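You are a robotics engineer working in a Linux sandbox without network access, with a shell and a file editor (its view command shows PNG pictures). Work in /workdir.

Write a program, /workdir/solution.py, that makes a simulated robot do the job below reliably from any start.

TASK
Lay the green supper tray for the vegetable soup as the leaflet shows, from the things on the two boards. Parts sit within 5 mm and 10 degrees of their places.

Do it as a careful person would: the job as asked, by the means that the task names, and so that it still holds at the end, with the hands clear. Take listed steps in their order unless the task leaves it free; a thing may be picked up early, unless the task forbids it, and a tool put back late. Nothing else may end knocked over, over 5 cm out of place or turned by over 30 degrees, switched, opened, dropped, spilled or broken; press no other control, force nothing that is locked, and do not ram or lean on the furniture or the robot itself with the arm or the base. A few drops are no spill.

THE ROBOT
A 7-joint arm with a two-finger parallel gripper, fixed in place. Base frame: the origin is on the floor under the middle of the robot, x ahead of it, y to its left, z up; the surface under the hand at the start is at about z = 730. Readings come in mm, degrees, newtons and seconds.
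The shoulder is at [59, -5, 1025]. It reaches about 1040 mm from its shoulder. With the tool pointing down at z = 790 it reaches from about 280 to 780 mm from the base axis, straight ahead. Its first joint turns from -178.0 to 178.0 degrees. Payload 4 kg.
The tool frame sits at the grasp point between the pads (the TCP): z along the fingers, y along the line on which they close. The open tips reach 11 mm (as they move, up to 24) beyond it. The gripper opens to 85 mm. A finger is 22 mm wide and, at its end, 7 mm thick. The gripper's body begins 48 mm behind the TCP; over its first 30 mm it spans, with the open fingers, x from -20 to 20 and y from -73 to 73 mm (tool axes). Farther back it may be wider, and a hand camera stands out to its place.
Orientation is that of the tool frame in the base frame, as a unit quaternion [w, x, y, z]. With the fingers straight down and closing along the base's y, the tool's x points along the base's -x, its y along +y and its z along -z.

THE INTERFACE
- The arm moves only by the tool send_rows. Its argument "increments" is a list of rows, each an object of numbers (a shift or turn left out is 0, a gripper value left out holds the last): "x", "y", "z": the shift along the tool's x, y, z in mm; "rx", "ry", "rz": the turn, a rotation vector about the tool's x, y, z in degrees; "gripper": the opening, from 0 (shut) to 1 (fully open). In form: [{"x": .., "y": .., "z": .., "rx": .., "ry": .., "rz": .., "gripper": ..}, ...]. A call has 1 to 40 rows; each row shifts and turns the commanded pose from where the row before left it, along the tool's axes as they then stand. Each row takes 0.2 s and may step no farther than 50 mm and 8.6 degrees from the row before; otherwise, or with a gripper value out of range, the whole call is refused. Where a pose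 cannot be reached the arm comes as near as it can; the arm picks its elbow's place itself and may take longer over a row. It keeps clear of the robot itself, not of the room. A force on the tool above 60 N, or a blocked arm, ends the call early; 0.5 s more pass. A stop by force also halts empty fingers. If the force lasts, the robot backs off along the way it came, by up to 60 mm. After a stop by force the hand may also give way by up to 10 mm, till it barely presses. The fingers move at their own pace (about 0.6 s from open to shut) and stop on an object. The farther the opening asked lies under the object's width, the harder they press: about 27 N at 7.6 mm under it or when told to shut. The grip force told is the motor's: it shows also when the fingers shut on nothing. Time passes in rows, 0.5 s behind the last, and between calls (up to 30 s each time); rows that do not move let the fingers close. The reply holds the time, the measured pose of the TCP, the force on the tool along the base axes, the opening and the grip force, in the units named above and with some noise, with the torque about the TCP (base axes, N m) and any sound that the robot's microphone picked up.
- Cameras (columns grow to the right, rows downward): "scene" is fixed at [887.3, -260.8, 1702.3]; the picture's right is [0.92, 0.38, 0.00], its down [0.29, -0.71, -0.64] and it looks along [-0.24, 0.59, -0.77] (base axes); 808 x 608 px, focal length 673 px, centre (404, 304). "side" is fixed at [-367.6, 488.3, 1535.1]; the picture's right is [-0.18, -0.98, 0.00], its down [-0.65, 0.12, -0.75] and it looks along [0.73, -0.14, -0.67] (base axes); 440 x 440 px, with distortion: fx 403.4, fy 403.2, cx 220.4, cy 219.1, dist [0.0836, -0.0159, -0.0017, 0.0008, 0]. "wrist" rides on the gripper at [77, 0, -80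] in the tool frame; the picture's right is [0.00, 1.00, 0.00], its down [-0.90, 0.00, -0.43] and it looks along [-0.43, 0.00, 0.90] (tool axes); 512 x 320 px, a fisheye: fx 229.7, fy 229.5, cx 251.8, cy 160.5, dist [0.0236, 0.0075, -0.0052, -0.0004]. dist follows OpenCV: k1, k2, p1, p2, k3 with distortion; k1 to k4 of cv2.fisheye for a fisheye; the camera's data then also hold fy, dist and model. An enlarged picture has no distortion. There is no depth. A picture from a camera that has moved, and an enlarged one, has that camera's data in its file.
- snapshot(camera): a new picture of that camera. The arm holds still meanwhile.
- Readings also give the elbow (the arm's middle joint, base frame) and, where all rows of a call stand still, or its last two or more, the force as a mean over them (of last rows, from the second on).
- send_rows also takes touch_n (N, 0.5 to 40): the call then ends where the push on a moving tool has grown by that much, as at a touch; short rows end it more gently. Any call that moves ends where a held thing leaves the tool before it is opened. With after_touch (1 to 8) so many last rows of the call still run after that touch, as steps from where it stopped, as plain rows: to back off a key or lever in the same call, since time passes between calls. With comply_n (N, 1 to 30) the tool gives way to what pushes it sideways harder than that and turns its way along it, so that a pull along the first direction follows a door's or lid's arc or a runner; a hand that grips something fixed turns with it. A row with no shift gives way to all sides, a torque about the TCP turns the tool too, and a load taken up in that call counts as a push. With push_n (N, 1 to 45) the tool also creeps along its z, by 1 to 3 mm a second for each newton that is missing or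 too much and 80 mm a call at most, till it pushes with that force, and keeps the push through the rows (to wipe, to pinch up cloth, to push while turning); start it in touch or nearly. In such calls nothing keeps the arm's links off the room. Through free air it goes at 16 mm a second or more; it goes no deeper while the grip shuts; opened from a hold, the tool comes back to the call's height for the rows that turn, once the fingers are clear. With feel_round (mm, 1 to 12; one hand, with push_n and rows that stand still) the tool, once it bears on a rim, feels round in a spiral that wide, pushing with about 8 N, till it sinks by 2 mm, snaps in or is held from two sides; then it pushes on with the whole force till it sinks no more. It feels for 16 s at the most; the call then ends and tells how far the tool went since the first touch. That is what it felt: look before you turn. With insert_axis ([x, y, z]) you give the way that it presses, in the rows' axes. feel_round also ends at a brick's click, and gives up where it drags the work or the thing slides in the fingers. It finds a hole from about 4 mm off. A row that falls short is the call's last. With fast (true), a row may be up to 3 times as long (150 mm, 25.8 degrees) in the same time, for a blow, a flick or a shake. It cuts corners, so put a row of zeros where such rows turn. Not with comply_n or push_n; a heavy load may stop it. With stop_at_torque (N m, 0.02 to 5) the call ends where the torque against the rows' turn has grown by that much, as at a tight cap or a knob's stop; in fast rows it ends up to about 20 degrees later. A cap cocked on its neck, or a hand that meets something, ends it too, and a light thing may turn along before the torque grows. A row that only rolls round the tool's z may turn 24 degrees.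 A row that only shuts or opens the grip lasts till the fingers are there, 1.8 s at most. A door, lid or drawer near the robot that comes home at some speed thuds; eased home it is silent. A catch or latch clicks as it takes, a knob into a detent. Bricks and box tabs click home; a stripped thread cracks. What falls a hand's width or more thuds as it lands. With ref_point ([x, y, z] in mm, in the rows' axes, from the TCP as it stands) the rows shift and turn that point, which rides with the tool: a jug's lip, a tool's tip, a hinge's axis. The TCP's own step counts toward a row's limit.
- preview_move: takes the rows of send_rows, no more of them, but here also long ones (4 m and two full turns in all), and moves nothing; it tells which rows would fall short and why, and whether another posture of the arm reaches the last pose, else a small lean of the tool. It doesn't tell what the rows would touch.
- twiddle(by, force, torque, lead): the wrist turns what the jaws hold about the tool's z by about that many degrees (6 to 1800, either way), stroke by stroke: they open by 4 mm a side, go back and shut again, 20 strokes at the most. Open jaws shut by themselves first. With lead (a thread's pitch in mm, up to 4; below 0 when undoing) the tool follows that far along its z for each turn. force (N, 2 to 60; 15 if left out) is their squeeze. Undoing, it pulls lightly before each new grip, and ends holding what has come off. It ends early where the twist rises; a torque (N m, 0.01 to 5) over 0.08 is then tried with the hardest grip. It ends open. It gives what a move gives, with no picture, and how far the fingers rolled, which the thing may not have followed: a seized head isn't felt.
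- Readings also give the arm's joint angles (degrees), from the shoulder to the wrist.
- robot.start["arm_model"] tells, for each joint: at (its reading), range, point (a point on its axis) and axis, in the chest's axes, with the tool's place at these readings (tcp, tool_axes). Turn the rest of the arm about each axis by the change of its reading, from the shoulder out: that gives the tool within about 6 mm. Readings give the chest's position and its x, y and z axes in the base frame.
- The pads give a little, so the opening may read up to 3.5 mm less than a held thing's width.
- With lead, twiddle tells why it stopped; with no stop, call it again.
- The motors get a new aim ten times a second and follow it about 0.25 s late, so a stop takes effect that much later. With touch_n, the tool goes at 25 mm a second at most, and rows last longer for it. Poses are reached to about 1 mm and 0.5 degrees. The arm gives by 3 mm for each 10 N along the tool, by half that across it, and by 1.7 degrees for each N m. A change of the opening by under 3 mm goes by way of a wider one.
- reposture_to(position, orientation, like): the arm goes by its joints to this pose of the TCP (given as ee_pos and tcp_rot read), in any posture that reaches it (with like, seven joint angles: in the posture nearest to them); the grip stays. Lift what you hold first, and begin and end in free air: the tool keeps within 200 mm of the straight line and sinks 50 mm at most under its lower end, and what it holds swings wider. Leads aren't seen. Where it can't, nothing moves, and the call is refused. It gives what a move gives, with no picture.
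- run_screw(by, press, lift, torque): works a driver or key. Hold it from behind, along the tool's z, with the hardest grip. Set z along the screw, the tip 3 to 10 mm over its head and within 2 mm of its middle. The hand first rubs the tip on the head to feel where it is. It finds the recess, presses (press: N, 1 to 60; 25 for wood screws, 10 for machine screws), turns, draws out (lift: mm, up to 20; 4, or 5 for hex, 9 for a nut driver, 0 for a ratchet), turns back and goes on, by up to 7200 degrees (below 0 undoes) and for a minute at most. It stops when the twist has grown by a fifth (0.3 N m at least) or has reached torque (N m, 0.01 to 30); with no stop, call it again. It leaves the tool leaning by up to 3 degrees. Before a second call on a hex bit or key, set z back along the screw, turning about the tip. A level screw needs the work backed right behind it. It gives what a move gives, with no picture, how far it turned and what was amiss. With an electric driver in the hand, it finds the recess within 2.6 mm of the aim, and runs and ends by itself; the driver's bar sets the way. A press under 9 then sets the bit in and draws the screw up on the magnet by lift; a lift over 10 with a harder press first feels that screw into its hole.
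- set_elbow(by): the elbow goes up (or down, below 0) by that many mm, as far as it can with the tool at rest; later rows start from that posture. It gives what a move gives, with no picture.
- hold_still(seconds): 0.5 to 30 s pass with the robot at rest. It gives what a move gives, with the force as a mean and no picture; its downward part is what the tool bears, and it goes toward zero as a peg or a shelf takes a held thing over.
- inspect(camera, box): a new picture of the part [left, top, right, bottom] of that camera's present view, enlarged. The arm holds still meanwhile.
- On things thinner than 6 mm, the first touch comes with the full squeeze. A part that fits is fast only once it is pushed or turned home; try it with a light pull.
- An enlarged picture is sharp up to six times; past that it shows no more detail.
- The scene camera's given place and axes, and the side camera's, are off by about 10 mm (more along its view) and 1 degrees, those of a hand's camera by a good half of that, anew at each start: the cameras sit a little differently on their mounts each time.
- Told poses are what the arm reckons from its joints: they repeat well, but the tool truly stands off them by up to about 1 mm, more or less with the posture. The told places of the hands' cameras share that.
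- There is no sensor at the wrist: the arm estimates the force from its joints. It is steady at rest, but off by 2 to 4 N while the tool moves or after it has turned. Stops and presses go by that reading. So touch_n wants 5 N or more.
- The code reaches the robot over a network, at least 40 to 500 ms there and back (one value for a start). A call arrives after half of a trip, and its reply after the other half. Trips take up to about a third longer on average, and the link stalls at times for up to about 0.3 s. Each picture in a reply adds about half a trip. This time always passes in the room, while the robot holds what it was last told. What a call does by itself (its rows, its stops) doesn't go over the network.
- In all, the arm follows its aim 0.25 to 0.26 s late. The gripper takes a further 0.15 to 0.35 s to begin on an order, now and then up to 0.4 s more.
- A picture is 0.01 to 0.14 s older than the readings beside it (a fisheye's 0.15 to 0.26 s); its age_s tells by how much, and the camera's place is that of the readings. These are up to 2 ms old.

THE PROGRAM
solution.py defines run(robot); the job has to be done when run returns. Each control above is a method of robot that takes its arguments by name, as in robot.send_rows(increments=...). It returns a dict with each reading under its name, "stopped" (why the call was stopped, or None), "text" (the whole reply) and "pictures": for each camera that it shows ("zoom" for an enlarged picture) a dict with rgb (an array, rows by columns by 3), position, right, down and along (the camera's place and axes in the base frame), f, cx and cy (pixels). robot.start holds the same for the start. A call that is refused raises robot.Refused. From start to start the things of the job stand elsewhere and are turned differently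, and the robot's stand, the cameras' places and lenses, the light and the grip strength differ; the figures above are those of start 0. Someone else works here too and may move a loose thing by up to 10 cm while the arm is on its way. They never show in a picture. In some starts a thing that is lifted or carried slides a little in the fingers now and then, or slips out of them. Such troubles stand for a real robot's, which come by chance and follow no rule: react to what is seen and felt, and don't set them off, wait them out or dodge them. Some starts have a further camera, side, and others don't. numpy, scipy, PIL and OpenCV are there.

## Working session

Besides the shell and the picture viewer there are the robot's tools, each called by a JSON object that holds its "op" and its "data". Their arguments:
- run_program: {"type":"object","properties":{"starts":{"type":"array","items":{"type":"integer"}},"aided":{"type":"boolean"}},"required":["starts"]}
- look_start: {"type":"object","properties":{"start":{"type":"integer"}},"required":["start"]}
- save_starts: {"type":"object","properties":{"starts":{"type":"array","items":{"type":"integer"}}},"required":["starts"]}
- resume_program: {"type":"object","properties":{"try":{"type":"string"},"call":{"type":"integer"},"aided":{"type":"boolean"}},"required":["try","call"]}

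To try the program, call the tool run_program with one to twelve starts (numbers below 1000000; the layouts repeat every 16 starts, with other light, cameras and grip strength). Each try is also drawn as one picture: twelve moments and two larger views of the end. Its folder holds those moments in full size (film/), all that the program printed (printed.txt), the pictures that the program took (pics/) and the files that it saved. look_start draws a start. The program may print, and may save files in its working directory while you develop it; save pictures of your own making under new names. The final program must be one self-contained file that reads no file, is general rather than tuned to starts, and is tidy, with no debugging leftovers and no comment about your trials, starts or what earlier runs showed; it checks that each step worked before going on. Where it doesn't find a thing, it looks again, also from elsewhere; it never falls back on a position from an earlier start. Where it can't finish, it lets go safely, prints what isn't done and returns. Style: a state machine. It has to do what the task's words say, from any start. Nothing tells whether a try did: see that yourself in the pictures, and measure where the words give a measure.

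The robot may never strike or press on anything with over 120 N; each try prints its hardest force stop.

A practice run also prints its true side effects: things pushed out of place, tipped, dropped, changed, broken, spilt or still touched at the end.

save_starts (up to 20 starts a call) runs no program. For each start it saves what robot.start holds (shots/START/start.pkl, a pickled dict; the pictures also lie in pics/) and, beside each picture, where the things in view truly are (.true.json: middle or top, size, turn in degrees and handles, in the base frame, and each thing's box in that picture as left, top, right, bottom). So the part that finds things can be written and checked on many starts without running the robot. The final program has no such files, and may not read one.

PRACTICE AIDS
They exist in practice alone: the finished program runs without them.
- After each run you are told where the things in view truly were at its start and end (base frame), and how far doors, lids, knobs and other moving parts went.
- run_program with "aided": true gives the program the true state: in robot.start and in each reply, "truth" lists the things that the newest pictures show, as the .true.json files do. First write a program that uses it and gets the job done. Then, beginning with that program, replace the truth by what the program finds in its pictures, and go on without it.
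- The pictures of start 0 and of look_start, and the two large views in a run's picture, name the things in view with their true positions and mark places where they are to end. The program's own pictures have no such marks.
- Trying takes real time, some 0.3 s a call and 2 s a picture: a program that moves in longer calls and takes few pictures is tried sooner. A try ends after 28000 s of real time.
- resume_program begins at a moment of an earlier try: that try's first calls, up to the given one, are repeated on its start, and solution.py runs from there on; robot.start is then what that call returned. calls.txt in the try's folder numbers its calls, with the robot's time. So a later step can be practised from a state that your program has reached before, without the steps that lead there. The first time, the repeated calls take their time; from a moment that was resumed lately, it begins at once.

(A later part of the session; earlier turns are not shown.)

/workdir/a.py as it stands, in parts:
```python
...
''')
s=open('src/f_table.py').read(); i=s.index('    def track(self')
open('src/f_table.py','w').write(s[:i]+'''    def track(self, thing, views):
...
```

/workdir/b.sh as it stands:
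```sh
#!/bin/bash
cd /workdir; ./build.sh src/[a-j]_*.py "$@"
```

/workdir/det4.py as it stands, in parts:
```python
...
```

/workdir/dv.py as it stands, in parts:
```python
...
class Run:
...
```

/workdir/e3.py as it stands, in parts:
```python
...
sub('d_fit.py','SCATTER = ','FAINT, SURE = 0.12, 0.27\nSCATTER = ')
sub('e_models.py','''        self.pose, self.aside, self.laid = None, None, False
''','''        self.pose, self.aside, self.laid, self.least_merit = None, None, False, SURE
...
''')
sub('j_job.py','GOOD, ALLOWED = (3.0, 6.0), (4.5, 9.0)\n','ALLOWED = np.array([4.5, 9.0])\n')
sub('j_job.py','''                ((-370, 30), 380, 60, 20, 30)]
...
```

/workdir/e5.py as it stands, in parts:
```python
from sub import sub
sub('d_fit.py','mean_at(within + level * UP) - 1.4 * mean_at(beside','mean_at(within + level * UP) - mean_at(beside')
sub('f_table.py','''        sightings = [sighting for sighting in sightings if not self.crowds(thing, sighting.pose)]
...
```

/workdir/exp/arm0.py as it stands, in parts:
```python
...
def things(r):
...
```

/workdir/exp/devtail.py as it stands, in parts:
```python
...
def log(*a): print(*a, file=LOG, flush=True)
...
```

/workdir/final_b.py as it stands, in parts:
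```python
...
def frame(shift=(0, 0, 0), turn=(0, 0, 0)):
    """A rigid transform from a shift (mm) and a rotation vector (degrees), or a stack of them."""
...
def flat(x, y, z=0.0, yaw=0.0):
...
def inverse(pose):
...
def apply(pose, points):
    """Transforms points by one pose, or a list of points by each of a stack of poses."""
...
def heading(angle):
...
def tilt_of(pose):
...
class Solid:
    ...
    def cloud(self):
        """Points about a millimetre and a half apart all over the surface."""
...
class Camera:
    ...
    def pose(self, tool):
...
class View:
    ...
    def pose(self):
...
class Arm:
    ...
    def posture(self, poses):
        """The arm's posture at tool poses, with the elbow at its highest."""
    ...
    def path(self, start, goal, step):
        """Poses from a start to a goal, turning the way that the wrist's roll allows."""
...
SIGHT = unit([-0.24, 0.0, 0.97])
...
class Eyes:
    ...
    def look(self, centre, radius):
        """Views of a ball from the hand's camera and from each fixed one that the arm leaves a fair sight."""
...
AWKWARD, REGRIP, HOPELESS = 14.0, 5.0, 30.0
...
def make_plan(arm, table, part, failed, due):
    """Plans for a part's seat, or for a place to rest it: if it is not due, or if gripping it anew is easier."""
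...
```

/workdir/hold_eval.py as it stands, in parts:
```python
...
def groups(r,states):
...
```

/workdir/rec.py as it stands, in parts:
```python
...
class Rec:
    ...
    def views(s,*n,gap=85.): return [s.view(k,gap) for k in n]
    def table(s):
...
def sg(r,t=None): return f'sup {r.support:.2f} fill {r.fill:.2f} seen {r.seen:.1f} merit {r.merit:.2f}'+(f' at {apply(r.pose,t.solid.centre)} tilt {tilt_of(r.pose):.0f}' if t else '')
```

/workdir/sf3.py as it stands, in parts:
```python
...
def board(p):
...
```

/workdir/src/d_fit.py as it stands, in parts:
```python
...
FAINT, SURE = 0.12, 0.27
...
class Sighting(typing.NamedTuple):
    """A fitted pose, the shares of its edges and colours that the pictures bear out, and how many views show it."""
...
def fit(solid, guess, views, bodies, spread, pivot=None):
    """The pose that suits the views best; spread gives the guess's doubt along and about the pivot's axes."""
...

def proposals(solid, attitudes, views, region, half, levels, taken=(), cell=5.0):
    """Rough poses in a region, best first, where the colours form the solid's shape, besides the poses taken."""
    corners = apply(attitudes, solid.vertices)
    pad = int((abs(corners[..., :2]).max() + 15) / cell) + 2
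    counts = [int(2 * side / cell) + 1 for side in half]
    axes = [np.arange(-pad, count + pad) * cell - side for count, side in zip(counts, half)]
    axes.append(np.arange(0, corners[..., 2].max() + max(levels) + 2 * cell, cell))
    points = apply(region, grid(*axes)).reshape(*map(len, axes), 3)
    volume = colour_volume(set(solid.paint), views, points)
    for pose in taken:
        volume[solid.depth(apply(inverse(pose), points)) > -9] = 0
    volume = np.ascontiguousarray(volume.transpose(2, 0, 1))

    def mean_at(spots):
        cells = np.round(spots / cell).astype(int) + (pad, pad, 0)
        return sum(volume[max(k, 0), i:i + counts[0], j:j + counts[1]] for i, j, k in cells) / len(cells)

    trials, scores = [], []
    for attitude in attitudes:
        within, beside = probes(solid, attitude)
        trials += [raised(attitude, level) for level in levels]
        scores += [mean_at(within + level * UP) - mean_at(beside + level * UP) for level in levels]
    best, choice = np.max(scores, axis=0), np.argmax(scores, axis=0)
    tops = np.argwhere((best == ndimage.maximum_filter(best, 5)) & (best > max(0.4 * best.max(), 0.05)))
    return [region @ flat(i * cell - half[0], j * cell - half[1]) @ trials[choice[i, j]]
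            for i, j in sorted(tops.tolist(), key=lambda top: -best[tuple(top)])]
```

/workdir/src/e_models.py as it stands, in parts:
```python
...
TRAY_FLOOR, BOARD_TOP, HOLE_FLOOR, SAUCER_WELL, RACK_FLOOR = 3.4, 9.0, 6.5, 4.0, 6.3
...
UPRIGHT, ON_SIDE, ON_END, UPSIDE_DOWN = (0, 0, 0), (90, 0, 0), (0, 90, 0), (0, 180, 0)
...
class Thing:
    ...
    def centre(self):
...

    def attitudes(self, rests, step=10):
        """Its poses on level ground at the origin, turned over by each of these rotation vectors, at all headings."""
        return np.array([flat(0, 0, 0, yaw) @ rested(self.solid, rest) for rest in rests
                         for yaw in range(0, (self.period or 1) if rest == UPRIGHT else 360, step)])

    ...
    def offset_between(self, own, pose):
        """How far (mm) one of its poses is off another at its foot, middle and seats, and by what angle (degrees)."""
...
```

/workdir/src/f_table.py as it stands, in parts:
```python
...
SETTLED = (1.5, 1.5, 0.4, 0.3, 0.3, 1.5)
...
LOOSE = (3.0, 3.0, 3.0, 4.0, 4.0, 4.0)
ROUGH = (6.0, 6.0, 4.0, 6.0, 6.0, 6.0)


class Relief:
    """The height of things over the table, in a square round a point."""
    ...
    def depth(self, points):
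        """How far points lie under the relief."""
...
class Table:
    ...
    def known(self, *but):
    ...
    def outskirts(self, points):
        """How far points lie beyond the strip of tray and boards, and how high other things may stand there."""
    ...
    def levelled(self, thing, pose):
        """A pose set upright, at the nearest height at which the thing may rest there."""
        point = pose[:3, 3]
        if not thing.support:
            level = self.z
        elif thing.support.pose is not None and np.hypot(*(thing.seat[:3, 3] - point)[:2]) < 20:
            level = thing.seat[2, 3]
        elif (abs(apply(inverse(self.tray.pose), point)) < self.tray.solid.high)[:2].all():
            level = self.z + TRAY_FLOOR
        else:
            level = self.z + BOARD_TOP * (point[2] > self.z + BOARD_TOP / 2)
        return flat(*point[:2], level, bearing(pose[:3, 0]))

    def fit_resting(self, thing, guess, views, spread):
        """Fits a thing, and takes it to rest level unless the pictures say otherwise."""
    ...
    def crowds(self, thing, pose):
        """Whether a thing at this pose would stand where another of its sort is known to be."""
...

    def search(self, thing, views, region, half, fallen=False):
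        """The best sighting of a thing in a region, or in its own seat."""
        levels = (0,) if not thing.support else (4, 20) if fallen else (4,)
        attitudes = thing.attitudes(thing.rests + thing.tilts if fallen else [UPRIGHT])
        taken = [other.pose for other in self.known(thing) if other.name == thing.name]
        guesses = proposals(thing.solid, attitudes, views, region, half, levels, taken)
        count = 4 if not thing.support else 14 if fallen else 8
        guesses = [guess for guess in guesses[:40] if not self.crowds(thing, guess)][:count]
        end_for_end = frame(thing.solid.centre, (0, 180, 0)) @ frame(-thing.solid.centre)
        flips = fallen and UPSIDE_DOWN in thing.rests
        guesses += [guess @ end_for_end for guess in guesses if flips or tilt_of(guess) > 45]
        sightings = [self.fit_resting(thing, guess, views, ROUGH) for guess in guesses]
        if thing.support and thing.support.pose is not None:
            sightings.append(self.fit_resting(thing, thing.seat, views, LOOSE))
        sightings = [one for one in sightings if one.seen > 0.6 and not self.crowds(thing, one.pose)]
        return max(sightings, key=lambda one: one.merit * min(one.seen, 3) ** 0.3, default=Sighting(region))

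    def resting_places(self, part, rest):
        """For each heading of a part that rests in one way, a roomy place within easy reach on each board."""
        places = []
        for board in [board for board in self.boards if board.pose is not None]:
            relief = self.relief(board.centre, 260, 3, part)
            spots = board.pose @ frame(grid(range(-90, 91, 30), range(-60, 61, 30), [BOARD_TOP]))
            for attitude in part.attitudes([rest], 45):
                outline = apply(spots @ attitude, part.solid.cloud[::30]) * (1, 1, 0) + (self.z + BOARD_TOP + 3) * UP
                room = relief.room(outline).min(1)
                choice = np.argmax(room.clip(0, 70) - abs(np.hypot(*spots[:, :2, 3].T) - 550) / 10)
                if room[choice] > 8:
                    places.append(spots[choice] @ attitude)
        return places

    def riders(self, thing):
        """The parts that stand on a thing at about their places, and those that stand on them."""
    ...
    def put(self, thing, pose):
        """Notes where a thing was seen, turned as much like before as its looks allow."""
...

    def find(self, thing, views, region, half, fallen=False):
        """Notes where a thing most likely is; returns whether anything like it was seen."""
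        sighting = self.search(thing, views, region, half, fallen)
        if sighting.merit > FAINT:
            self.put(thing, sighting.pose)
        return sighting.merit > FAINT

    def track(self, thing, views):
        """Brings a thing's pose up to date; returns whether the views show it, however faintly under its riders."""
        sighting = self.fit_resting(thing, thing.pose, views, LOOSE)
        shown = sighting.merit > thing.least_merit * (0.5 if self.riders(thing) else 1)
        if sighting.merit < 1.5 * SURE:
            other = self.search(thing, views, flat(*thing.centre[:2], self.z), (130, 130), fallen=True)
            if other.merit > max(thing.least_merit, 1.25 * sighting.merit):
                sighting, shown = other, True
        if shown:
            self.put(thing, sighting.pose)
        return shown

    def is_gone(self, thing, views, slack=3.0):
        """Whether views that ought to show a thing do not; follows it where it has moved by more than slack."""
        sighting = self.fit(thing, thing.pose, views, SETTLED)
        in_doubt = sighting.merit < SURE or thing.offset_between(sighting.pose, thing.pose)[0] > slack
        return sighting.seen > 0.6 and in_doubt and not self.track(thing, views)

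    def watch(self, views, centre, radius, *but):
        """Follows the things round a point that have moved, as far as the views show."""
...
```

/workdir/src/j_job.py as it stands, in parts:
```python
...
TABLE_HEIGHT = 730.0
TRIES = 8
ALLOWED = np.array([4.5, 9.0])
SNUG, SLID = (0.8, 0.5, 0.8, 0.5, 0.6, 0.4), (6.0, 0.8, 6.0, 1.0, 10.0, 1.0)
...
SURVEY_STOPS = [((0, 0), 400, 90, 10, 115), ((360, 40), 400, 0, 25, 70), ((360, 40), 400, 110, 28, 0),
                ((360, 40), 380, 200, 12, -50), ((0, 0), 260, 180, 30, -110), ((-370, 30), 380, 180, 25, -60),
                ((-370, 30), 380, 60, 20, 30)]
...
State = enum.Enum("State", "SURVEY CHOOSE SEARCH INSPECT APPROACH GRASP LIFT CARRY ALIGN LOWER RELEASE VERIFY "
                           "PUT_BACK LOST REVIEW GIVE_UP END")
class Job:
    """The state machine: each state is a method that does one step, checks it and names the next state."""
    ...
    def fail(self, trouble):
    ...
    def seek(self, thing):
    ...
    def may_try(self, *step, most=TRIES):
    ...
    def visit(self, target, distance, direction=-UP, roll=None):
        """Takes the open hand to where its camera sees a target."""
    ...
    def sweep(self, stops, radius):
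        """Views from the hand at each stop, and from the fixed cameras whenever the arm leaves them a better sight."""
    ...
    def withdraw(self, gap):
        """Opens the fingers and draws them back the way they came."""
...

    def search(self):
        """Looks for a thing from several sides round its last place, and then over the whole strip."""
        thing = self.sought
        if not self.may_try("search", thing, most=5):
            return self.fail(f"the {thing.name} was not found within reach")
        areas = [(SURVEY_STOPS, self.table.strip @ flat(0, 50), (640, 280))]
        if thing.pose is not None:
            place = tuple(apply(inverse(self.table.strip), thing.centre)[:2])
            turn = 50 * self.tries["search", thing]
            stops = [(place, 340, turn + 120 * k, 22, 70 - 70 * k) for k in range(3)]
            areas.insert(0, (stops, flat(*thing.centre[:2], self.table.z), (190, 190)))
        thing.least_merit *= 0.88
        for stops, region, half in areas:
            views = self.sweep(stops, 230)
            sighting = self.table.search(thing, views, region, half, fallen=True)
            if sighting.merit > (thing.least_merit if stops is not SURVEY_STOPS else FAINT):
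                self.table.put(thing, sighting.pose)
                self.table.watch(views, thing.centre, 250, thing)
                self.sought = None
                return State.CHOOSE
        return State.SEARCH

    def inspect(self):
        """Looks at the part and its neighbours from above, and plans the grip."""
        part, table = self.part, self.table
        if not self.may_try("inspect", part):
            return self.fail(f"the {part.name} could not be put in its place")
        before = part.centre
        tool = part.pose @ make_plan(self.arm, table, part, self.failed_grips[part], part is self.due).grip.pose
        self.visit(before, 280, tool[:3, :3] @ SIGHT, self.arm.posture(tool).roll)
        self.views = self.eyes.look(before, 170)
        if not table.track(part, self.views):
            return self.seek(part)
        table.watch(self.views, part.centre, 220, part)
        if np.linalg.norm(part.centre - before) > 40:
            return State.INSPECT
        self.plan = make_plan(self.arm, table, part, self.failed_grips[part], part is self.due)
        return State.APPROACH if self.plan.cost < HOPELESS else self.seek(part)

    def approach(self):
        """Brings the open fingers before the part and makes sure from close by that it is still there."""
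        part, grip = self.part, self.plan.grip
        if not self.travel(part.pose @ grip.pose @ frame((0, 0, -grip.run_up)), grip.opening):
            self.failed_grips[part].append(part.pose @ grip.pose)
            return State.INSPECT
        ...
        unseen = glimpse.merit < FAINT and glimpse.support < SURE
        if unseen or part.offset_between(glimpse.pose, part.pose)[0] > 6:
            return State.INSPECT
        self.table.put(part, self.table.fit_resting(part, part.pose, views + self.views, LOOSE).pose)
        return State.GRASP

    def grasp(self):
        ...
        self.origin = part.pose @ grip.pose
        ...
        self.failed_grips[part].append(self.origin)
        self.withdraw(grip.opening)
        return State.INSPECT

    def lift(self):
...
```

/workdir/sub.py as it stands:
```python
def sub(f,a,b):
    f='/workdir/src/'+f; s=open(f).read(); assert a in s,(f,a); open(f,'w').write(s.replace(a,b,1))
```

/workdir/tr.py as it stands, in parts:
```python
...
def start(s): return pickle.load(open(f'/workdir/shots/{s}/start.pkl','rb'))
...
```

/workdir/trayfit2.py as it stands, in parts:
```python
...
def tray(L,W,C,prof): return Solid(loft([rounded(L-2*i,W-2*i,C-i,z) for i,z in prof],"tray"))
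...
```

```bash
cd /workdir && cp -r src src_bak_1310 && python - <<'E'
from sub import sub
sub('d_fit.py','''def proposals(solid, attitudes, views, region, half, levels, taken=(), cell=5.0):
    """Rough poses in a region, best first, where the colours form the solid's shape, besides the poses taken."""''',
'''def proposals(solid, attitudes, views, region, half, levels, taken=None, cell=5.0):
    """Rough poses in a region, best first, where the colours form the solid's shape; taken tells points to skip."""''')
sub('d_fit.py','''    for pose in taken:
        volume[solid.depth(apply(inverse(pose), points)) > -9] = 0
''','''    if taken:
        volume[taken(points)] = 0
''')
s=open('src/f_table.py').read()
a=s.index('    def search(self, thing'); b=s.index('    def resting_places')
s=s[:a]+'''    def guesses(self, thing, rests, views, region, half, levels, ground):
        """Likely rough poses of a thing that rests in one of these ways, clear of what is known to stand about."""
        twins = [other.pose for other in self.known(thing) if other.name == thing.name]

        def taken(points):
            inside = [thing.solid.depth(apply(inverse(twin), points)) > -9 for twin in twins]
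            return np.any([ground.depth(points) > SUNKEN, *inside], axis=0)

        guesses = proposals(thing.solid, thing.attitudes(rests), views, region, half, levels, taken)
        guesses = [guess for guess in guesses[:40] if not self.crowds(thing, guess)][:8 if thing.support else 4]
        end_for_end = frame(thing.solid.centre, (0, 180, 0)) @ frame(-thing.solid.centre)
        return guesses + [guess @ end_for_end for guess in guesses if UPSIDE_DOWN in rests or tilt_of(guess) > 45]

    def search(self, thing, views, region, half, fallen=False):
        """The best sighting of a thing in a region or in its own seat; a fallen one has to be clearly better."""
        others = self.known(thing, *self.riders(thing)) if thing.support else []
        ground = Relief(others, region[:3, 3], np.hypot(*half) + 150, 3, self.z)
        levels = (0,) if not thing.support else (4, 20) if fallen else (4,)
        kinds = [[UPRIGHT], thing.rests[1:], thing.tilts] if fallen else [[UPRIGHT]]
        sightings = [self.fit_resting(thing, guess, views, ROUGH) for rests in kinds if rests
                     for guess in self.guesses(thing, rests, views, region, half, levels, ground)]
        if thing.support and thing.support.pose is not None:
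            sightings.append(self.fit_resting(thing, thing.seat, views, LOOSE))

        def worth(sighting):
            depths = ground.depth(apply(sighting.pose, thing.solid.cloud[::10]))
            borne = depths.max() > -SUNKEN and (depths > SUNKEN).mean() < 0.45
            credit = 1.0 if tilt_of(sighting.pose) < 10 else 0.8
            return sighting.merit * min(sighting.seen, 3) ** 0.3 * credit * (1.0 if borne else 0.5)

        sightings = [one for one in sightings if one.seen > 0.6 and not self.crowds(thing, one.pose)]
        return max(sightings, key=worth, default=Sighting(region))

'''+s[b:]
a=s.index('    def track(self'); b=s.index('    def is_gone')
s=s[:a]+'''    def bears_riders(self, thing, views):
        """Whether the views show something still standing on a thing, which it then hides and shades."""
        sightings = ((rider, self.fit(rider, rider.pose, views, SETTLED)) for rider in self.riders(thing))
        return any(sighting.merit > SURE and rider.offset_between(sighting.pose, rider.pose)[0] < 5
                   for rider, sighting in sightings)

    def track(self, thing, views, fallen=False):
        """Brings a thing's pose up to date, also where it has been moved; returns whether the views show it."""
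        sighting = self.fit_resting(thing, thing.pose, views, LOOSE)
        shown = sighting.merit > thing.least_merit
        if sighting.merit < 1.5 * SURE and self.bears_riders(thing, views):
            if sighting.merit < FAINT:
                return True
            shown = True
        elif not shown or sighting.merit < 1.5 * SURE and tilt_of(thing.pose) < 20:
            other = self.search(thing, views, flat(*thing.centre[:2], self.z), (130, 130), fallen)
            if other.merit > max(thing.least_merit, 1.25 * sighting.merit):
                sighting, shown = other, True
        if shown:
            self.put(thing, sighting.pose)
        return shown

'''+s[b:]
s=s.replace('''ROUGH = (6.0, 6.0, 4.0, 6.0, 6.0, 6.0)
''','''ROUGH = (6.0, 6.0, 4.0, 6.0, 6.0, 6.0)
SUNKEN = 6.0
''')
open('src/f_table.py','w').write(s)
E
cat > t12.py <<'E'
from rec import *
R=Rec('031_start77','032_start77'); tb=R.table()
block,salt,pep=tb.parts[:3]; block.pose=block.seat; salt.pose=salt.seat; old=pep.pose
true=flat(497,-340,739)
for g in ((107,108,109),(114,115,116),(118,119,120),(122,123,124,126,128),(130,131,132),(142,143,144),(149,150,151)):
    V=R.views(*g); pep.pose=old; t0=time.time()
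    ok=tb.track(pep,V); print(g,ok,pep.centre,round(tilt_of(pep.pose)),round(time.time()-t0,1)); pep.pose=old; t0=time.time()
    s=tb.search(pep,V,flat(*pep.centre[:2],tb.z),(190,190),True); print('    search',sg(s,pep),'| true:',sg(tb.fit_resting(pep,true,V,LOOSE),pep),round(time.time()-t0,1))
R=Rec('031_start75','032_start75'); tb=R.table()
block,salt=tb.parts[:2]; block.pose=block.seat; old=salt.pose; print(salt.centre)
for g in ((76,77,78),(83,84,85),(90,91,92),(106,107,108),(113,114,115),(120,121,122)):
    V=R.views(*g); salt.pose=old
    ok=tb.track(salt,V); print(g,ok,salt.centre,round(tilt_of(salt.pose))); salt.pose=old
    s=tb.search(salt,V,flat(*salt.centre[:2],tb.z),(190,190),True); print('    search',sg(s,salt))
E
python t12.py
```

```text
(107, 108, 109) True [ 501.6 -332.2  761.8] 0 1.1
    search sup 0.31 fill 0.78 seen 2.8 merit 0.31 at [ 590.2 -171.   765.9] tilt 125 | true: sup 0.62 fill 0.73 seen 0.7 merit 0.62 at [ 497.1 -339.3  770.5] tilt 0 3.6
(114, 115, 116) True [ 503.4 -329.3  761.3] 0 1.1
    search sup 0.36 fill 0.92 seen 1.4 merit 0.36 at [ 349.4 -172.4  756.6] tilt 24 | true: sup 0.62 fill 0.72 seen 0.7 merit 0.62 at [ 497.1 -339.3  770.5] tilt 0 3.4
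(118, 119, 120) True [ 496.7 -339.5  770.3] 0 1.3
    search sup 0.52 fill 0.63 seen 1.7 merit 0.52 at [ 497.9 -337.5  770.4] tilt 0 | true: sup 0.51 fill 0.65 seen 1.7 merit 0.51 at [ 496.6 -339.5  770.3] tilt 0 4.0
(122, 123, 124, 126, 128) True [ 497.4 -338.9  770.1] 1 1.5
    search sup 0.51 fill 0.66 seen 3.5 merit 0.51 at [ 497.4 -338.9  770.1] tilt 1 | true: sup 0.51 fill 0.66 seen 3.5 merit 0.51 at [ 497.4 -339.   770.1] tilt 1 5.7
(130, 131, 132) True [ 502.1 -331.2  761.7] 0 1.0
    search sup 0.34 fill 0.54 seen 1.0 merit 0.34 at [ 506.  -325.1  770.5] tilt 0 | true: sup 0.65 fill 0.67 seen 0.6 merit 0.65 at [ 497.  -339.2  770.5] tilt 0 3.3
(142, 143, 144) False [ 457.7 -299.7  770.2] 1 0.8
    search sup 0.25 fill 0.88 seen 3.0 merit 0.25 at [ 586.8 -123.6  771.1] tilt 119 | true: sup 0.63 fill 0.66 seen 0.6 merit 0.63 at [ 497.  -339.2  770.5] tilt 0 3.1
(149, 150, 151) True [ 502.1 -331.3  761.7] 0 1.0
    search sup 0.34 fill 0.54 seen 1.0 merit 0.34 at [ 506.1 -324.9  770.5] tilt 0 | true: sup 0.65 fill 0.67 seen 0.6 merit 0.65 at [ 497.  -339.3  770.5] tilt 0 3.3
[548.6 181.8 770.4]
(76, 77, 78) True [596.7 158.4 769.8] 0
    search sup 0.57 fill 0.73 seen 1.1 merit 0.57 at [596.7 158.4 769.8] tilt 0
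(83, 84, 85) True [596.9 158.3 769.7] 1
    search sup 0.65 fill 0.81 seen 2.8 merit 0.65 at [596.9 158.3 769.7] tilt 1
(90, 91, 92) True [596.3 158.4 769.6] 1
    search sup 0.65 fill 0.82 seen 2.9 merit 0.65 at [596.3 158.4 769.6] tilt 1
(106, 107, 108) True [603.7 160.7 769.9] 1
    search sup 0.64 fill 0.80 seen 3.0 merit 0.64 at [603.7 160.7 769.9] tilt 1
(113, 114, 115) True [602.8 160.9 769.5] 1
    search sup 0.66 fill 0.82 seen 3.0 merit 0.66 at [602.8 160.9 769.5] tilt 1
(120, 121, 122) True [602.5 161.5 769.5] 1
    search sup 0.67 fill 0.82 seen 3.0 merit 0.67 at [602.5 161.5 769.5] tilt 1
```

```bash
cd /workdir && cat > mer2.py <<'E'
import glob,re,collections,numpy as np,sys
D=collections.defaultdict(list)
for f in sum([glob.glob(f'runs/{p}_start*/log.txt') for p in sys.argv[1:]],[]):
    st=part=None; first=set(); ntoast=0
    for l in open(f):
        if re.match(r'[A-Z_]+ ',l): st=l.split()[0]; part=' '.join(l.split()[1:-1]); first=set()
        if l.startswith('RELEASE toast t'): ntoast+=1
        m=re.match(r'\s+fit (.*?) ([\d.]+) (\d+) sup ([\d.]+) fill ([\d.]+) seen ([\d.]+)',l)
        if m and m[1] not in first:
            first.add(m[1]); sup,fill,seen=map(float,m.groups()[3:])
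            role='own' if m[1]==part else 'other'
            if seen>0.6: D[st,m[1]+(str(min(ntoast,3)) if m[1]=='toast rack' else ''),role].append(sup*min(fill/.5,1))
for k in sorted(D):
    v=np.array(D[k])
    if np.percentile(v,2)<0.3: print(k,len(v),np.round(np.percentile(v,[0,5,25,50]),2))
E
python mer2.py 019 020 032
```

```text
('ALIGN', 'saucer', 'own') 46 [0.17 0.41 0.46 0.55]
('ALIGN', 'toast rack1', 'other') 38 [0.16 0.22 0.34 0.42]
('ALIGN', 'toast rack2', 'other') 38 [0.2  0.24 0.36 0.43]
('APPROACH', 'cruet block', 'own') 22 [0.06 0.3  0.57 0.71]
('APPROACH', 'olive oil cruet', 'own') 19 [0.26 0.28 0.32 0.5 ]
('REVIEW', 'toast rack3', 'other') 19 [0.19 0.2  0.31 0.36]
('VERIFY', 'toast rack3', 'other') 39 [0.18 0.2  0.31 0.36]
```

```bash
cd /workdir && python - <<'E'
from sub import sub
sub('f_table.py','''        elif (abs(apply(inverse(self.tray.pose), point)) < self.tray.solid.high)[:2].all():
            level = self.z + TRAY_FLOOR
        else:
            level = self.z + BOARD_TOP * (point[2] > self.z + BOARD_TOP / 2)
''','''        elif self.tray.covers(point):
            level = self.z + TRAY_FLOOR
        elif point[2] > self.z + BOARD_TOP / 2 or any(board.covers(point) for board in self.boards):
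            level = self.z + BOARD_TOP
        else:
            level = self.z
''')
sub('f_table.py','''        if not thing.support:
            level = self.z
        elif thing.support.pose''','''        if not thing.support:
            level = self.z
        elif thing.support.pose''')
sub('e_models.py','''    def attitudes(self, rests, step=10):''','''    def covers(self, point):
        """Whether a point lies over or under it."""
        return self.pose is not None and bool((abs(apply(inverse(self.pose), point)) < self.solid.high)[:2].all())

    def attitudes(self, rests, step=10):''')
sub('f_table.py','''    def find(self, thing, views, region, half, fallen=False):
        """Notes where a thing most likely is; returns whether anything like it was seen."""
        sighting = self.search(thing, views, region, half, fallen)
''','''    def find(self, thing, views, region, half):
        """Notes where a thing most likely stands; returns whether anything like it was seen."""
        sighting = self.search(thing, views, region, half)
''')
sub('f_table.py','''    def track(self, thing, views, fallen=False):
        """Brings a thing's pose up to date, also where it has been moved; returns whether the views show it."""
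        sighting = self.fit_resting(thing, thing.pose, views, LOOSE)
        shown = sighting.merit > thing.least_merit
        if sighting.merit < 1.5 * SURE and self.bears_riders(thing, views):
            if sighting.merit < FAINT:
                return True
            shown = True
        elif not shown or sighting.merit < 1.5 * SURE and tilt_of(thing.pose) < 20:
            other = self.search(thing, views, flat(*thing.centre[:2], self.z), (130, 130), fallen)
            if other.merit > max(thing.least_merit, 1.25 * sighting.merit):
                sighting, shown = other, True
        if shown:
            self.put(thing, sighting.pose)
        return shown
''','''    def track(self, thing, views):
        """Brings a thing's pose up to date, also where it has been moved; returns whether the views show it."""
        sighting = self.fit_resting(thing, thing.pose, views, LOOSE)
        shown = sighting.merit > thing.least_merit
        if sighting.merit < 1.5 * SURE:
            if self.bears_riders(thing, views):
                shown = True
            elif not shown or tilt_of(thing.pose) < 20:
                other = self.search(thing, views, flat(*thing.centre[:2], self.z), (130, 130))
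                if other.merit > max(thing.least_merit, 1.25 * sighting.merit):
                    sighting, shown = other, True
        if shown and sighting.merit > FAINT:
            self.put(thing, sighting.pose)
        return shown
''')
s=open('src/j_job.py').read()
a=s.index('    def search(self):'); b=s.index('    def approach(self):')
s=s[:a]+'''    def search(self):
        """Looks for a thing, standing or fallen, from three sides round its last place, then over the whole strip."""
        thing, table = self.sought, self.table
        if not self.may_try("search", thing):
            return self.fail(f"the {thing.name} was not found within reach")
        areas = [(SURVEY_STOPS, table.strip @ flat(0, 50), (640, 280))]
        if thing.pose is not None:
            place = tuple(apply(inverse(table.strip), thing.centre)[:2])
            stops = [(place, 340, 50 * self.tries["search", thing] + 120 * k, 22, 70 - 70 * k) for k in range(3)]
            areas.insert(0, (stops, flat(*thing.centre[:2], table.z), (190, 190)))
        needed = thing.least_merit = max(0.88 * thing.least_merit, FAINT)
        for stops, region, half in areas:
            views = self.sweep(stops, 230)
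            sighting = table.search(thing, views, region, half, fallen=True)
            if table.bears_riders(thing, views):
                break
            if sighting.merit > needed:
                if thing.pose is None or thing.offset_between(sighting.pose, thing.pose)[0] > SURPRISE:
                    self.failed_grips[thing].clear()
                table.put(thing, sighting.pose)
                break
            needed = max(needed, 1.25 * sighting.merit)
        else:
            return State.SEARCH
        table.watch(views, thing.centre, 250, thing)
        self.sought = None
        return State.CHOOSE

    def inspect(self):
        """Looks at the part and its neighbours from above, and plans the grip."""
        part, table = self.part, self.table
        if not self.may_try("inspect", part):
            return self.fail(f"the {part.name} could not be put in its place")
        before = part.pose
        tool = part.pose @ make_plan(self.arm, table, part, self.failed_grips[part], part is self.due).grip.pose
        self.visit(part.centre, 280, tool[:3, :3] @ SIGHT, self.arm.posture(tool).roll)
        self.views = self.eyes.look(part.centre, 170)
        if not table.track(part, self.views) or part.offset_between(part.pose, before)[0] > SURPRISE:
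            return self.seek(part)
        table.watch(self.views, part.centre, 220, part)
        self.plan = make_plan(self.arm, table, part, self.failed_grips[part], part is self.due)
        return State.APPROACH if self.plan.cost < HOPELESS else self.seek(part)

'''+s[b:]
open('src/j_job.py','w').write(s)
sub('j_job.py','TRIES = 8\n','TRIES = 14\nSURPRISE = 12.0\n')
sub('j_job.py','''        if unseen or part.offset_between(glimpse.pose, part.pose)[0] > 6:
            return State.INSPECT
''','''        if unseen or part.offset_between(glimpse.pose, part.pose)[0] > 6:
            self.failed_grips[part].append(part.pose @ grip.pose)
            return self.seek(part)
''')
sub('j_job.py','''        self.withdraw(grip.opening)
        return State.INSPECT
''','''        self.withdraw(grip.opening)
        return self.seek(part)
''')
E
grep -n "TRIES" src/*.py; grep -c "approach INSPECT" runs/019_*/log.txt runs/020_*/log.txt | tr '\n' ' '; grep -h "=> grasp INSPECT" runs/0[12][0-9]_*/log.txt | wc -l; for d in runs/019_* runs/020_* runs/032_*; do echo $d $(tail -1 $d/printed.txt); done
```

```text
src/j_job.py:4:TRIES = 14
src/j_job.py:62:    def may_try(self, *step, most=TRIES):
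src/j_job.py:286:        if not self.may_try("align", part, most=4 * TRIES) or not self.measure_hold(views):
runs/019_start45/log.txt:0 runs/019_start46/log.txt:0 runs/019_start47/log.txt:0 runs/019_start51/log.txt:0 runs/020_start48/log.txt:0 runs/020_start49/log.txt:0 runs/020_start50/log.txt:0 runs/020_start52/log.txt:0 runs/020_start53/log.txt:0 runs/020_start54/log.txt:0 runs/020_start55/log.txt:0 runs/020_start56/log.txt:0 runs/020_start57/log.txt:2 runs/020_start58/log.txt:0 runs/020_start59/log.txt:0 runs/020_start60/log.txt:0 6
runs/019_start45 real 870 {'survey': 1, 'inspect': 14, 'grasp': 14, 'release': 14, 'review': 1}
runs/019_start46 real 702 {'survey': 1, 'inspect': 12, 'grasp': 12, 'release': 12, 'review': 1}
runs/019_start47 real 733 {'survey': 1, 'inspect': 12, 'grasp': 12, 'release': 12, 'review': 1}
runs/019_start51 real 765 {'survey': 1, 'inspect': 12, 'grasp': 12, 'release': 12, 'review': 1}
runs/020_start48 real 971 {'survey': 1, 'inspect': 13, 'grasp': 13, 'release': 12, 'lost': 1, 'search': 1, 'review': 1}
runs/020_start49 real 929 {'survey': 1, 'inspect': 12, 'grasp': 12, 'release': 12, 'review': 1}
runs/020_start50 real 867 {'survey': 1, 'inspect': 12, 'grasp': 12, 'release': 12, 'review': 1}
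runs/020_start52 real 919 {'survey': 1, 'inspect': 13, 'grasp': 13, 'release': 13, 'review': 1}
runs/020_start53 real 914 {'survey': 1, 'inspect': 12, 'grasp': 12, 'release': 12, 'review': 1}
runs/020_start54 real 883 {'survey': 1, 'inspect': 12, 'grasp': 12, 'release': 12, 'review': 1}
runs/020_start55 real 872 {'survey': 1, 'inspect': 12, 'grasp': 12, 'release': 12, 'review': 1}
runs/020_start56 real 901 {'survey': 1, 'inspect': 12, 'grasp': 12, 'release': 12, 'review': 1}
runs/020_start57 real 946 {'survey': 1, 'inspect': 14, 'grasp': 12, 'release': 12, 'review': 1}
runs/020_start58 real 871 {'survey': 1, 'inspect': 12, 'grasp': 12, 'release': 12, 'review': 1}
runs/020_start59 real 867 {'survey': 1, 'inspect': 12, 'grasp': 12, 'release': 12, 'review': 1}
runs/020_start60 real 1040 {'survey': 1, 'inspect': 15, 'grasp': 15, 'release': 13, 'lost': 2, 'search': 2, 'review': 1}
runs/032_start75 real 1033 {'survey': 1, 'inspect': 15, 'grasp': 15, 'release': 15, 'review': 1}
runs/032_start77 real 828 {'survey': 1, 'inspect': 12, 'grasp': 12, 'release': 12, 'review': 1}
runs/032_start87 real 826 {'survey': 1, 'inspect': 12, 'grasp': 12, 'release': 12, 'review': 1}
```

```bash
cd /workdir && python - <<'E'
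from sub import sub
sub('j_job.py','''            sighting = table.search(thing, views, region, half, fallen=True)
            if table.bears_riders(thing, views):
                break
''','''            if table.bears_riders(thing, views):
                break
            sighting = table.search(thing, views, region, half, fallen=True)
''')
E
cat > exp/shift.py <<'E'

# ======== practice: the belief about each part is put off once
SHIFTED_ONCE = set(); RNG = None
_choose = Job.choose
def choose(s):
    global RNG
    r = _choose(s)
    if RNG is None: RNG = np.random.default_rng(int(s.robot.start['pictures']['scene']['rgb'].sum()) % 100000)
    if r is State.INSPECT and s.part not in SHIFTED_ONCE:
        p = s.part; SHIFTED_ONCE.add(p); d = RNG.choice([RNG.uniform(6, 30), RNG.uniform(30, 100), RNG.uniform(30, 100)]); a = RNG.uniform(0, 360); y = RNG.uniform(-30, 30)
        c = p.centre * (1, 1, 0); p.pose = frame(c + d * heading(a), (0, 0, y)) @ frame(-c) @ p.pose
        log('SHIFT', p.name, round(d), round(a), round(y))
        if RNG.random() < 0.3: return s.seek(p)
    return r
Job.choose = choose
E
cat > sr.py <<'E'
# replays the logged SEARCH states offline
from dv import *
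import re,sys
NAMES = {'tray': 'green supper tray', 'saucer': 'yellow saucer', 'bowl': 'yellow bowl', 'spoon': 'yellow spoon', 'toast': 'toast half'}
for d in sorted(sum([glob.glob(f'runs/{p}') for p in sys.argv[1:]],[])):
    if not os.path.exists(d+'/views.pkl') or 'SEARCH' not in open(d+'/log.txt').read(): continue
    R=Run(os.path.basename(d)); cur=None
    for l in open(d+'/log.txt'):
        if l.startswith('SEARCH'): cur=[]
        m=re.match(r'\s+pic (\d+)',l)
        if m and cur is not None: cur.append(int(m[1]))
        m=re.match(r'\s+search (.*?) sup (.*)',l)
        if m and cur:
            tb=R.table(cur[0]); k=R.R[cur[0]]['part']; th=tb.things[k] if k and tb.things[k].name==m[1] else next(t for t in tb.things if t.name==m[1])
            if th.pose is None: cur=None; continue
            V=R.views(*cur); t0=time.time(); r=tb.search(th,V,flat(*th.centre[:2],tb.z),(190,190),True); c=apply(r.pose,th.solid.centre)
            T=[t for n in cur for t in (R.R[n]['truth'] or []) if t['name']==NAMES.get(th.name,th.name) and 'centre' in t]
            t=min(T,key=lambda t:np.linalg.norm(t['centre']-c)) if T else None
            print(d[5:],cur[0],th.name,f'merit {r.merit:.2f} seen {r.seen:.1f} tilt {tilt_of(r.pose):.0f}',apply(inverse(tb.strip),c),f"| err {np.linalg.norm(c-t['centre']):.0f} tilt {t['tilt']}" if t else '| '+m[2],f'{time.time()-t0:.0f}s',flush=True); cur=None
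E
./b.sh exp/devtail.py exp/shift.py; (python sr.py '021_*' '020_*' > /tmp/sr1.txt 2>&1 &) ; python sr.py '02[2-9]_*' > /tmp/sr2.txt 2>&1; sleep 20; cat /tmp/sr1.txt /tmp/sr2.txt
```

```text
1925 solution.py
020_start48 136 toast rack merit 0.57 seen 5.0 tilt 0 [-250.4  -75.5   24.3] | 0.57 fill 0.85 seen 5.0 [-250.4  -75.5   24.3] tilt 0 1s
020_start60 103 saucer merit 0.70 seen 5.0 tilt 0 [-405.    27.1   18. ] | 0.70 fill 0.86 seen 5.0 [-404.9   27.1   18. ] tilt 0 1s
020_start60 115 saucer merit 0.69 seen 5.0 tilt 0 [-385.1   30.6   18.1] | 0.69 fill 0.87 seen 5.0 [-385.1   30.6   18.2] tilt 0 1s
021_start101 39 salt pot merit 0.63 seen 5.0 tilt 76 [ 72.5 155.1  21.5] | err 1 tilt 75 14s
021_start101 114 almond oil cruet merit 0.55 seen 5.0 tilt 91 [82.7 13.4 21.3] | err 1 tilt 90 9s
021_start101 197 toast merit 0.54 seen 5.0 tilt 80 [353.4 138.6   9.9] | err 1 tilt 80 5s
021_start101 270 spoon merit 0.84 seen 5.0 tilt 0 [-271.8   12.5   22.2] | err 3 tilt 23 2s
021_start102 74 olive oil cruet merit 0.42 seen 5.0 tilt 90 [157.9 193.7  16.1] | err 2 tilt 90 4s
021_start102 113 almond oil cruet merit 0.47 seen 5.0 tilt 90 [100.5 -12.7  21.9] | err 0 tilt 90 14s
021_start102 186 toast merit 0.47 seen 5.0 tilt 170 [187.8   2.7  38.9] | err 1 tilt 171 7s
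021_start102 242 toast merit 0.48 seen 4.9 tilt 8 [176.9  49.9  42.5] | err 1 tilt 7 7s
021_start103 87 almond oil cruet merit 0.52 seen 5.0 tilt 0 [233.1 -53.8  66.6] | err 1 tilt 0 8s
021_start103 115 saucer merit 0.65 seen 4.5 tilt 0 [-354.5   -5.5   18.2] | err 1 tilt 0 2s
021_start103 175 toast merit 0.62 seen 5.0 tilt 0 [265.5 -11.4  37.4] | err 1 tilt 0 5s
021_start103 232 spoon merit 0.77 seen 5.0 tilt 0 [-373.1  -73.9   22.4] | err 3 tilt 23 3s
021_start103 244 spoon merit 0.78 seen 3.9 tilt 0 [-178.5    4.2   13.3] | err 3 tilt 23 4s
021_start103 268 spoon merit 0.76 seen 3.9 tilt 0 [-178.7    4.1   13.5] | err 3 tilt 23 3s
021_start103 276 spoon merit 0.77 seen 3.9 tilt 0 [-178.1    4.1   13.3] | err 3 tilt 23 2s
021_start104 24 cruet block merit 0.72 seen 5.0 tilt 0 [ 90.8 107.4  28.2] | err 1 tilt 0 2s
021_start104 84 olive oil cruet merit 0.44 seen 5.0 tilt 0 [179.6 -18.1  57.7] | err 1 tilt 0 5s
021_start104 102 olive oil cruet merit 0.43 seen 5.0 tilt 0 [179.3 -18.   57.9] | err 0 tilt 0 4s
021_start104 123 olive oil cruet merit 0.42 seen 5.0 tilt 0 [179.2 -18.   57.6] | err 0 tilt 0 4s
021_start104 215 toast rack merit 0.53 seen 5.0 tilt 12 [-193.8  -80.1   24.3] | err 1 tilt 12 2s
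021_start104 275 toast merit 0.56 seen 5.0 tilt 0 [259.5  55.7  37.4] | err 1 tilt 0 6s
021_start105 41 salt pot merit 0.55 seen 5.0 tilt 0 [242.8 -47.9  39.5] | err 1 tilt 0 8s
021_start105 101 almond oil cruet merit 0.52 seen 5.0 tilt 0 [299.  -40.6  66.4] | err 1 tilt 0 7s
021_start105 189 toast merit 0.60 seen 5.0 tilt 18 [166.5 -75.5  39.8] | err 2 tilt 18 5s
021_start105 236 spoon merit 0.82 seen 5.0 tilt 0 [-342.1    6.3   22. ] | err 3 tilt 23 2s
021_start106 71 olive oil cruet merit 0.44 seen 5.0 tilt 90 [79.4 15.1 21.5] | err 1 tilt 90 5s
021_start106 110 almond oil cruet merit 0.48 seen 5.0 tilt 0 [253.2  70.8  66.5] | err 1 tilt 0 7s
021_start106 183 toast merit 0.61 seen 5.0 tilt 0 [309.9 -32.1  37.5] | err 0 tilt 0 4s
021_start106 211 toast merit 0.54 seen 5.0 tilt 6 [191.7 -31.9  41.3] | err 0 tilt 6 5s
021_start106 229 toast rack merit 0.43 seen 3.7 tilt 0 [104.5 -36.   18.1] | err 1 tilt 0 3s
021_start106 247 toast rack merit 0.42 seen 3.9 tilt 0 [104.4 -36.   18.1] | err 1 tilt 0 3s
021_start107 23 cruet block merit 0.71 seen 5.0 tilt 0 [93.6 60.9 28.2] | err 3 tilt 0 3s
021_start107 97 almond oil cruet merit 0.51 seen 5.0 tilt 0 [302.1  64.8  66.3] | err 2 tilt 0 8s
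021_start107 156 toast rack merit 0.56 seen 4.5 tilt 14 [-159.   -63.4   33.9] | err 3 tilt 14 2s
021_start107 180 toast rack merit 0.54 seen 4.6 tilt 14 [-158.8  -63.    34.4] | err 2 tilt 14 4s
021_start107 188 toast rack merit 0.52 seen 4.7 tilt 14 [-159.   -62.9   34.7] | err 2 tilt 14 3s
021_start107 196 toast rack merit 0.54 seen 4.6 tilt 14 [-159.3  -63.    34.5] | err 2 tilt 14 4s
021_start107 204 toast rack merit 0.54 seen 4.6 tilt 14 [-158.8  -62.8   33.7] | err 2 tilt 14 2s
021_start108 107 olive oil cruet merit 0.43 seen 5.0 tilt 90 [114.5 156.1  18. ] | err 2 tilt 90 4s
021_start108 232 toast merit 0.55 seen 5.0 tilt 0 [324.1  -4.8  37. ] | err 1 tilt 0 1s
021_start108 260 toast merit 0.54 seen 5.0 tilt 0 [191.3   8.7  38.7] | err 5 tilt 6 3s
021_start108 288 spoon merit 0.17 seen 3.6 tilt 25 [-49.6   9.7  30.4] | err 65 tilt 61 2s
021_start108 310 spoon merit 0.04 seen 4.8 tilt 9 [-176.8   37.6   37.5] | err 95 tilt 61 1s
022_start102 32 salt pot merit 0.57 seen 3.4 tilt 0 [-19.1  68.5  41. ] | err 1 tilt 0 15s
022_start102 44 salt pot merit 0.56 seen 3.4 tilt 0 [-18.9  68.3  40.3] | err 1 tilt 0 11s
022_start102 81 salt pot merit 0.53 seen 4.2 tilt 68 [-7.5 80.2 46.2] | err 1 tilt 69 12s
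022_start102 89 salt pot merit 0.55 seen 4.3 tilt 69 [-7.7 80.3 45.9] | err 1 tilt 69 17s
023_start103 22 salt pot merit 0.50 seen 5.0 tilt 150 [644.8 331.9  30.6] | err 720 tilt 0 18s
023_start103 30 salt pot merit 0.43 seen 5.0 tilt 150 [643.7 333.4  31.9] | err 719 tilt 0 14s
023_start103 38 salt pot merit 0.37 seen 5.0 tilt 30 [644.6 335.   35.6] | err 721 tilt 0 17s
023_start103 46 salt pot merit 0.35 seen 5.0 tilt 29 [643.9 336.1  34.4] | err 721 tilt 0 15s
023_start103 54 salt pot merit 0.39 seen 5.0 tilt 151 [644.3 332.5  33.2] | err 720 tilt 0 15s
024_start107 135 spoon merit 0.77 seen 5.0 tilt 0 [-374.8  -73.4   21.5] | err 1 tilt 23 3s
025_start103 0 spoon merit 0.75 seen 3.9 tilt 0 [-178.4    4.    13.7] | err 3 tilt 23 3s
026_start102 0 toast merit 0.47 seen 5.0 tilt 170 [187.8   2.7  39.6] | err 1 tilt 171 4s
027_start102 0 toast merit 0.48 seen 5.0 tilt 170 [188.2   2.2  40.5] | err 1 tilt 171 5s
027_start102 106 toast merit 0.44 seen 4.5 tilt 175 [105.2  -2.   37.9] | err 1 tilt 175 6s
027_start102 128 toast rack merit 0.08 seen 4.9 tilt 8 [  29.6 -192.1   15.1] | err 169 tilt 0 1s
027_start102 148 toast merit 0.02 seen 4.5 tilt 26 [434.4 332.1  26.3] | err 478 tilt 175 6s
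027_start102 169 toast merit 0.02 seen 4.9 tilt 35 [447.7 324.1  45.4] | err 481 tilt 175 6s
027_start102 190 toast rack merit 0.13 seen 5.0 tilt 0 [513.7 316.3  15.1] | err 544 tilt 0 6s
027_start102 211 toast rack merit 0.13 seen 5.0 tilt 0 [512.1 316.9  15.2] | err 543 tilt 0 5s
027_start102 219 toast rack merit 0.15 seen 4.7 tilt 4 [525.3 423.4  20.3] | err 627 tilt 0 6s
027_start102 227 toast rack merit 0.19 seen 5.0 tilt 0 [348.3 334.5  15.6] | err 448 tilt 0 5s
028_start102 0 toast merit 0.48 seen 5.0 tilt 170 [188.1   2.7  39.1] | err 1 tilt 171 5s
029_start102 0 toast merit 0.47 seen 5.0 tilt 170 [188.2   2.8  39.6] | err 1 tilt 171 3s
```

```bash
cd /workdir && grep -v "^    f \|^    pic" runs/023_start103/log.txt | cut -c1-220 | head -50; cat runs/023_start103/printed.txt
```

```text
SURVEY  t819.2
      search tray sup 0.38 fill 0.33 seen 5.5 [13.9  3.8  7.2] tilt 0
      search board sup 0.56 fill 0.68 seen 6.0 [-344.9   25.8    3.9] tilt 0
      search board sup 0.55 fill 0.73 seen 5.5 [323.5  11.4  12.2] tilt 0
      search cruet block sup 0.37 fill 0.35 seen 5.9 [ 5.9 55.  16.3] tilt 0
      search salt pot sup 0.19 fill 0.49 seen 5.0 [485.  184.8  39.5] tilt 0
      search pepper pot sup 0.23 fill 0.51 seen 5.9 [-231.6 -170.9   24.3] tilt 9
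      search olive oil cruet sup 0.54 fill 0.73 seen 6.0 [-67.2  54.1  67.7] tilt 0
      search almond oil cruet sup 0.58 fill 0.81 seen 5.9 [80.  56.2 67.8] tilt 0
      search saucer sup 0.40 fill 0.28 seen 6.0 [-74.5 -46.1  12.1] tilt 0
      search bowl sup 0.35 fill 0.80 seen 6.0 [-74.6 -45.3  34.5] tilt 0
      search toast rack sup 0.13 fill 0.62 seen 6.0 [ 66.  186.7  24. ] tilt 0
      search toast sup 0.50 fill 0.58 seen 6.0 [102.4 -16.2  33.5] tilt 0
      search toast sup 0.48 fill 0.52 seen 6.0 [104.3 -67.4  33.7] tilt 0
      search toast sup 0.48 fill 0.54 seen 6.0 [104.1 -41.5  33.6] tilt 0
      search spoon sup 0.71 fill 0.75 seen 4.8 [-178.4    4.1   13.7] tilt 0
  => survey CHOOSE cpu 28.2 z 730.1 
   tray TRUE err [ 0.1 -0.1 -0.8] yaw 0.3 tilt 0
   cruet block TRUE err [ 0.4 -1.2 -0.6] yaw 0.2 tilt 0
   salt pot TRUE err [ 443.7 -273.4   -0.4] yaw 0.0 tilt 0
   pepper pot TRUE err [-344.2   31.4  -15.7] yaw -0.0 tilt 0
   olive oil cruet TRUE err [-0.1 -1.3 -0.3] yaw 0.0 tilt 0
   almond oil cruet TRUE err [-0.3 -0.7 -0.1] yaw 0.0 tilt 0
   saucer TRUE err [-0.2 -0.8 -1.9] yaw 0.0 tilt 0
   bowl TRUE err [ 0.3 -0.1 -0.4] yaw 0.0 tilt 0
   toast rack TRUE err [135.8 187.1   5.1] yaw -88.6 tilt 0
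   toast TRUE err [-0.8  1.9 -5.4] yaw -0.4 tilt 0
   toast TRUE err [-1.2  0.9 -5.2] yaw 0.1 tilt 0
   toast TRUE err [-1.8  1.1 -5.3] yaw -0.2 tilt 0
   spoon TRUE err [-0.3 -1.2  2.7] yaw 0.5 tilt 23 
CHOOSE  t856.5
  => choose INSPECT cpu 0.0  
INSPECT salt pot t856.5
      fit salt pot 3.0 3 sup 0.18 fill 0.44 seen 3.0 moved [ 1.2  9.3 -0.9] [-6.9  1.2  0.6]
      fit salt pot 3.0 3 sup 0.18 fill 0.44 seen 3.0 moved [ 0.3  0.5 -0.4] [-0.4 -0.1  0.1]
      fit salt pot 1.5 3 sup 0.16 fill 0.44 seen 3.0 moved [-0.4  1.8 -0.1] [-0.1 -0.  -0.1]
      fit salt pot 1.5 3 sup 0.17 fill 0.44 seen 3.0 moved [-1.2  1.9  0.1] [-0.  -0.   0.1]
      search salt pot sup 0.36 fill 0.68 seen 3.0 [542.5 309.1  41.8] tilt 65
  => inspect INSPECT cpu 3.7  TRUE err [ 573.1 -228.3    1.9] yaw 0.0 tilt 0
INSPECT salt pot t894.9
      fit salt pot 3.0 3 sup 0.42 fill 0.73 seen 3.0 moved [ 1.7 -1.9  4.9] [-3.6  5.4  2.3]
      fit salt pot 3.0 3 sup 0.37 fill 0.71 seen 3.0 moved [ 1.2  1.7 -1.3] [-0.2  1.6  2.8]
      search salt pot sup 0.45 fill 0.90 seen 3.0 [644.6 333.6  37. ] tilt 150
  => inspect SEARCH cpu 78.3  TRUE err [ 576.  -228.5    5.4] yaw 0.0 tilt 0
SEARCH salt pot t933.4
      search salt pot sup 0.50 fill 0.91 seen 5.0 [644.8 331.8  30.7] tilt 150
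  => search CHOOSE cpu 3.8  
CHOOSE salt pot t985.5
  => choose INSPECT cpu 0.0  
INSPECT salt pot t985.5
Not done, as the salt pot was not found within reach: salt pot, pepper pot, toast rack, toast, toast, toast, spoon.
real 828 {'survey': 1, 'inspect': 7, 'search': 6}
```

```bash
cd /workdir && python - <<'E'
from sub import sub
sub('f_table.py','''        sightings = [one for one in sightings if one.seen > 0.6 and not self.crowds(thing, one.pose)]
''','''        sightings = [one for one in sightings if one.seen > 0.6 and not self.crowds(thing, one.pose)
                     and self.outskirts(one.pose[:3, 3])[0] < OUT_OF_REACH]
''')
sub('f_table.py','SUNKEN = 6.0\n','SUNKEN, OUT_OF_REACH = 6.0, 115.0\n')
E
./b.sh exp/devtail.py exp/shift.py; python det4.py 16 17 18 > /tmp/d1.txt & python det4.py 24 25 26 > /tmp/d2.txt; wait; cat /tmp/d1.txt /tmp/d2.txt
```

```text
1926 solution.py
16 True [ -0. -14.] -44 2,0 3,0 1,0 1,0 1,0 0,0 1,0 1,0 1,0 1,0 1,0 1,0 1,0 1,0 1,0 [-328, 327] 43
17 True [-15.  13.] -88 1,0 2,0 1,0 0,0 1,0 0,0 1,0 0,0 1,0 1,0 1,0 1,0 1,0 0,0 0,0 [-378, 334] 43
18 True [-10.   0.] -91 1,0 1,0 1,0 1,0 1,0 0,0 1,0 2,0 1,0 0,0 0,0 0,0 1,0 1,0 0,0 [-363, 332] 42
24 True [  1. -17.] -44 1,0 2,0 0,0 0,0 1,0 1,0 0,0 1,0 2,0 1,0 1,0 0,0 1,0 0,0 0,0 [-336, 339] 45
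25 True [ 0. -1.] -44 1,0 2,0 1,0 2,0 1,0 2,0 2,0 1,0 2,0 1,0 1,0 1,0 2,0 1,0 0,0 [-344, 347] 47
26 True [-5. 10.] -91 1,0 2,0 0,0 0,0 1,0 1,0 0,0 1,0 0,0 0,0 0,0 1,0 1,0 1,0 1,0 [-339, 324] 39
```

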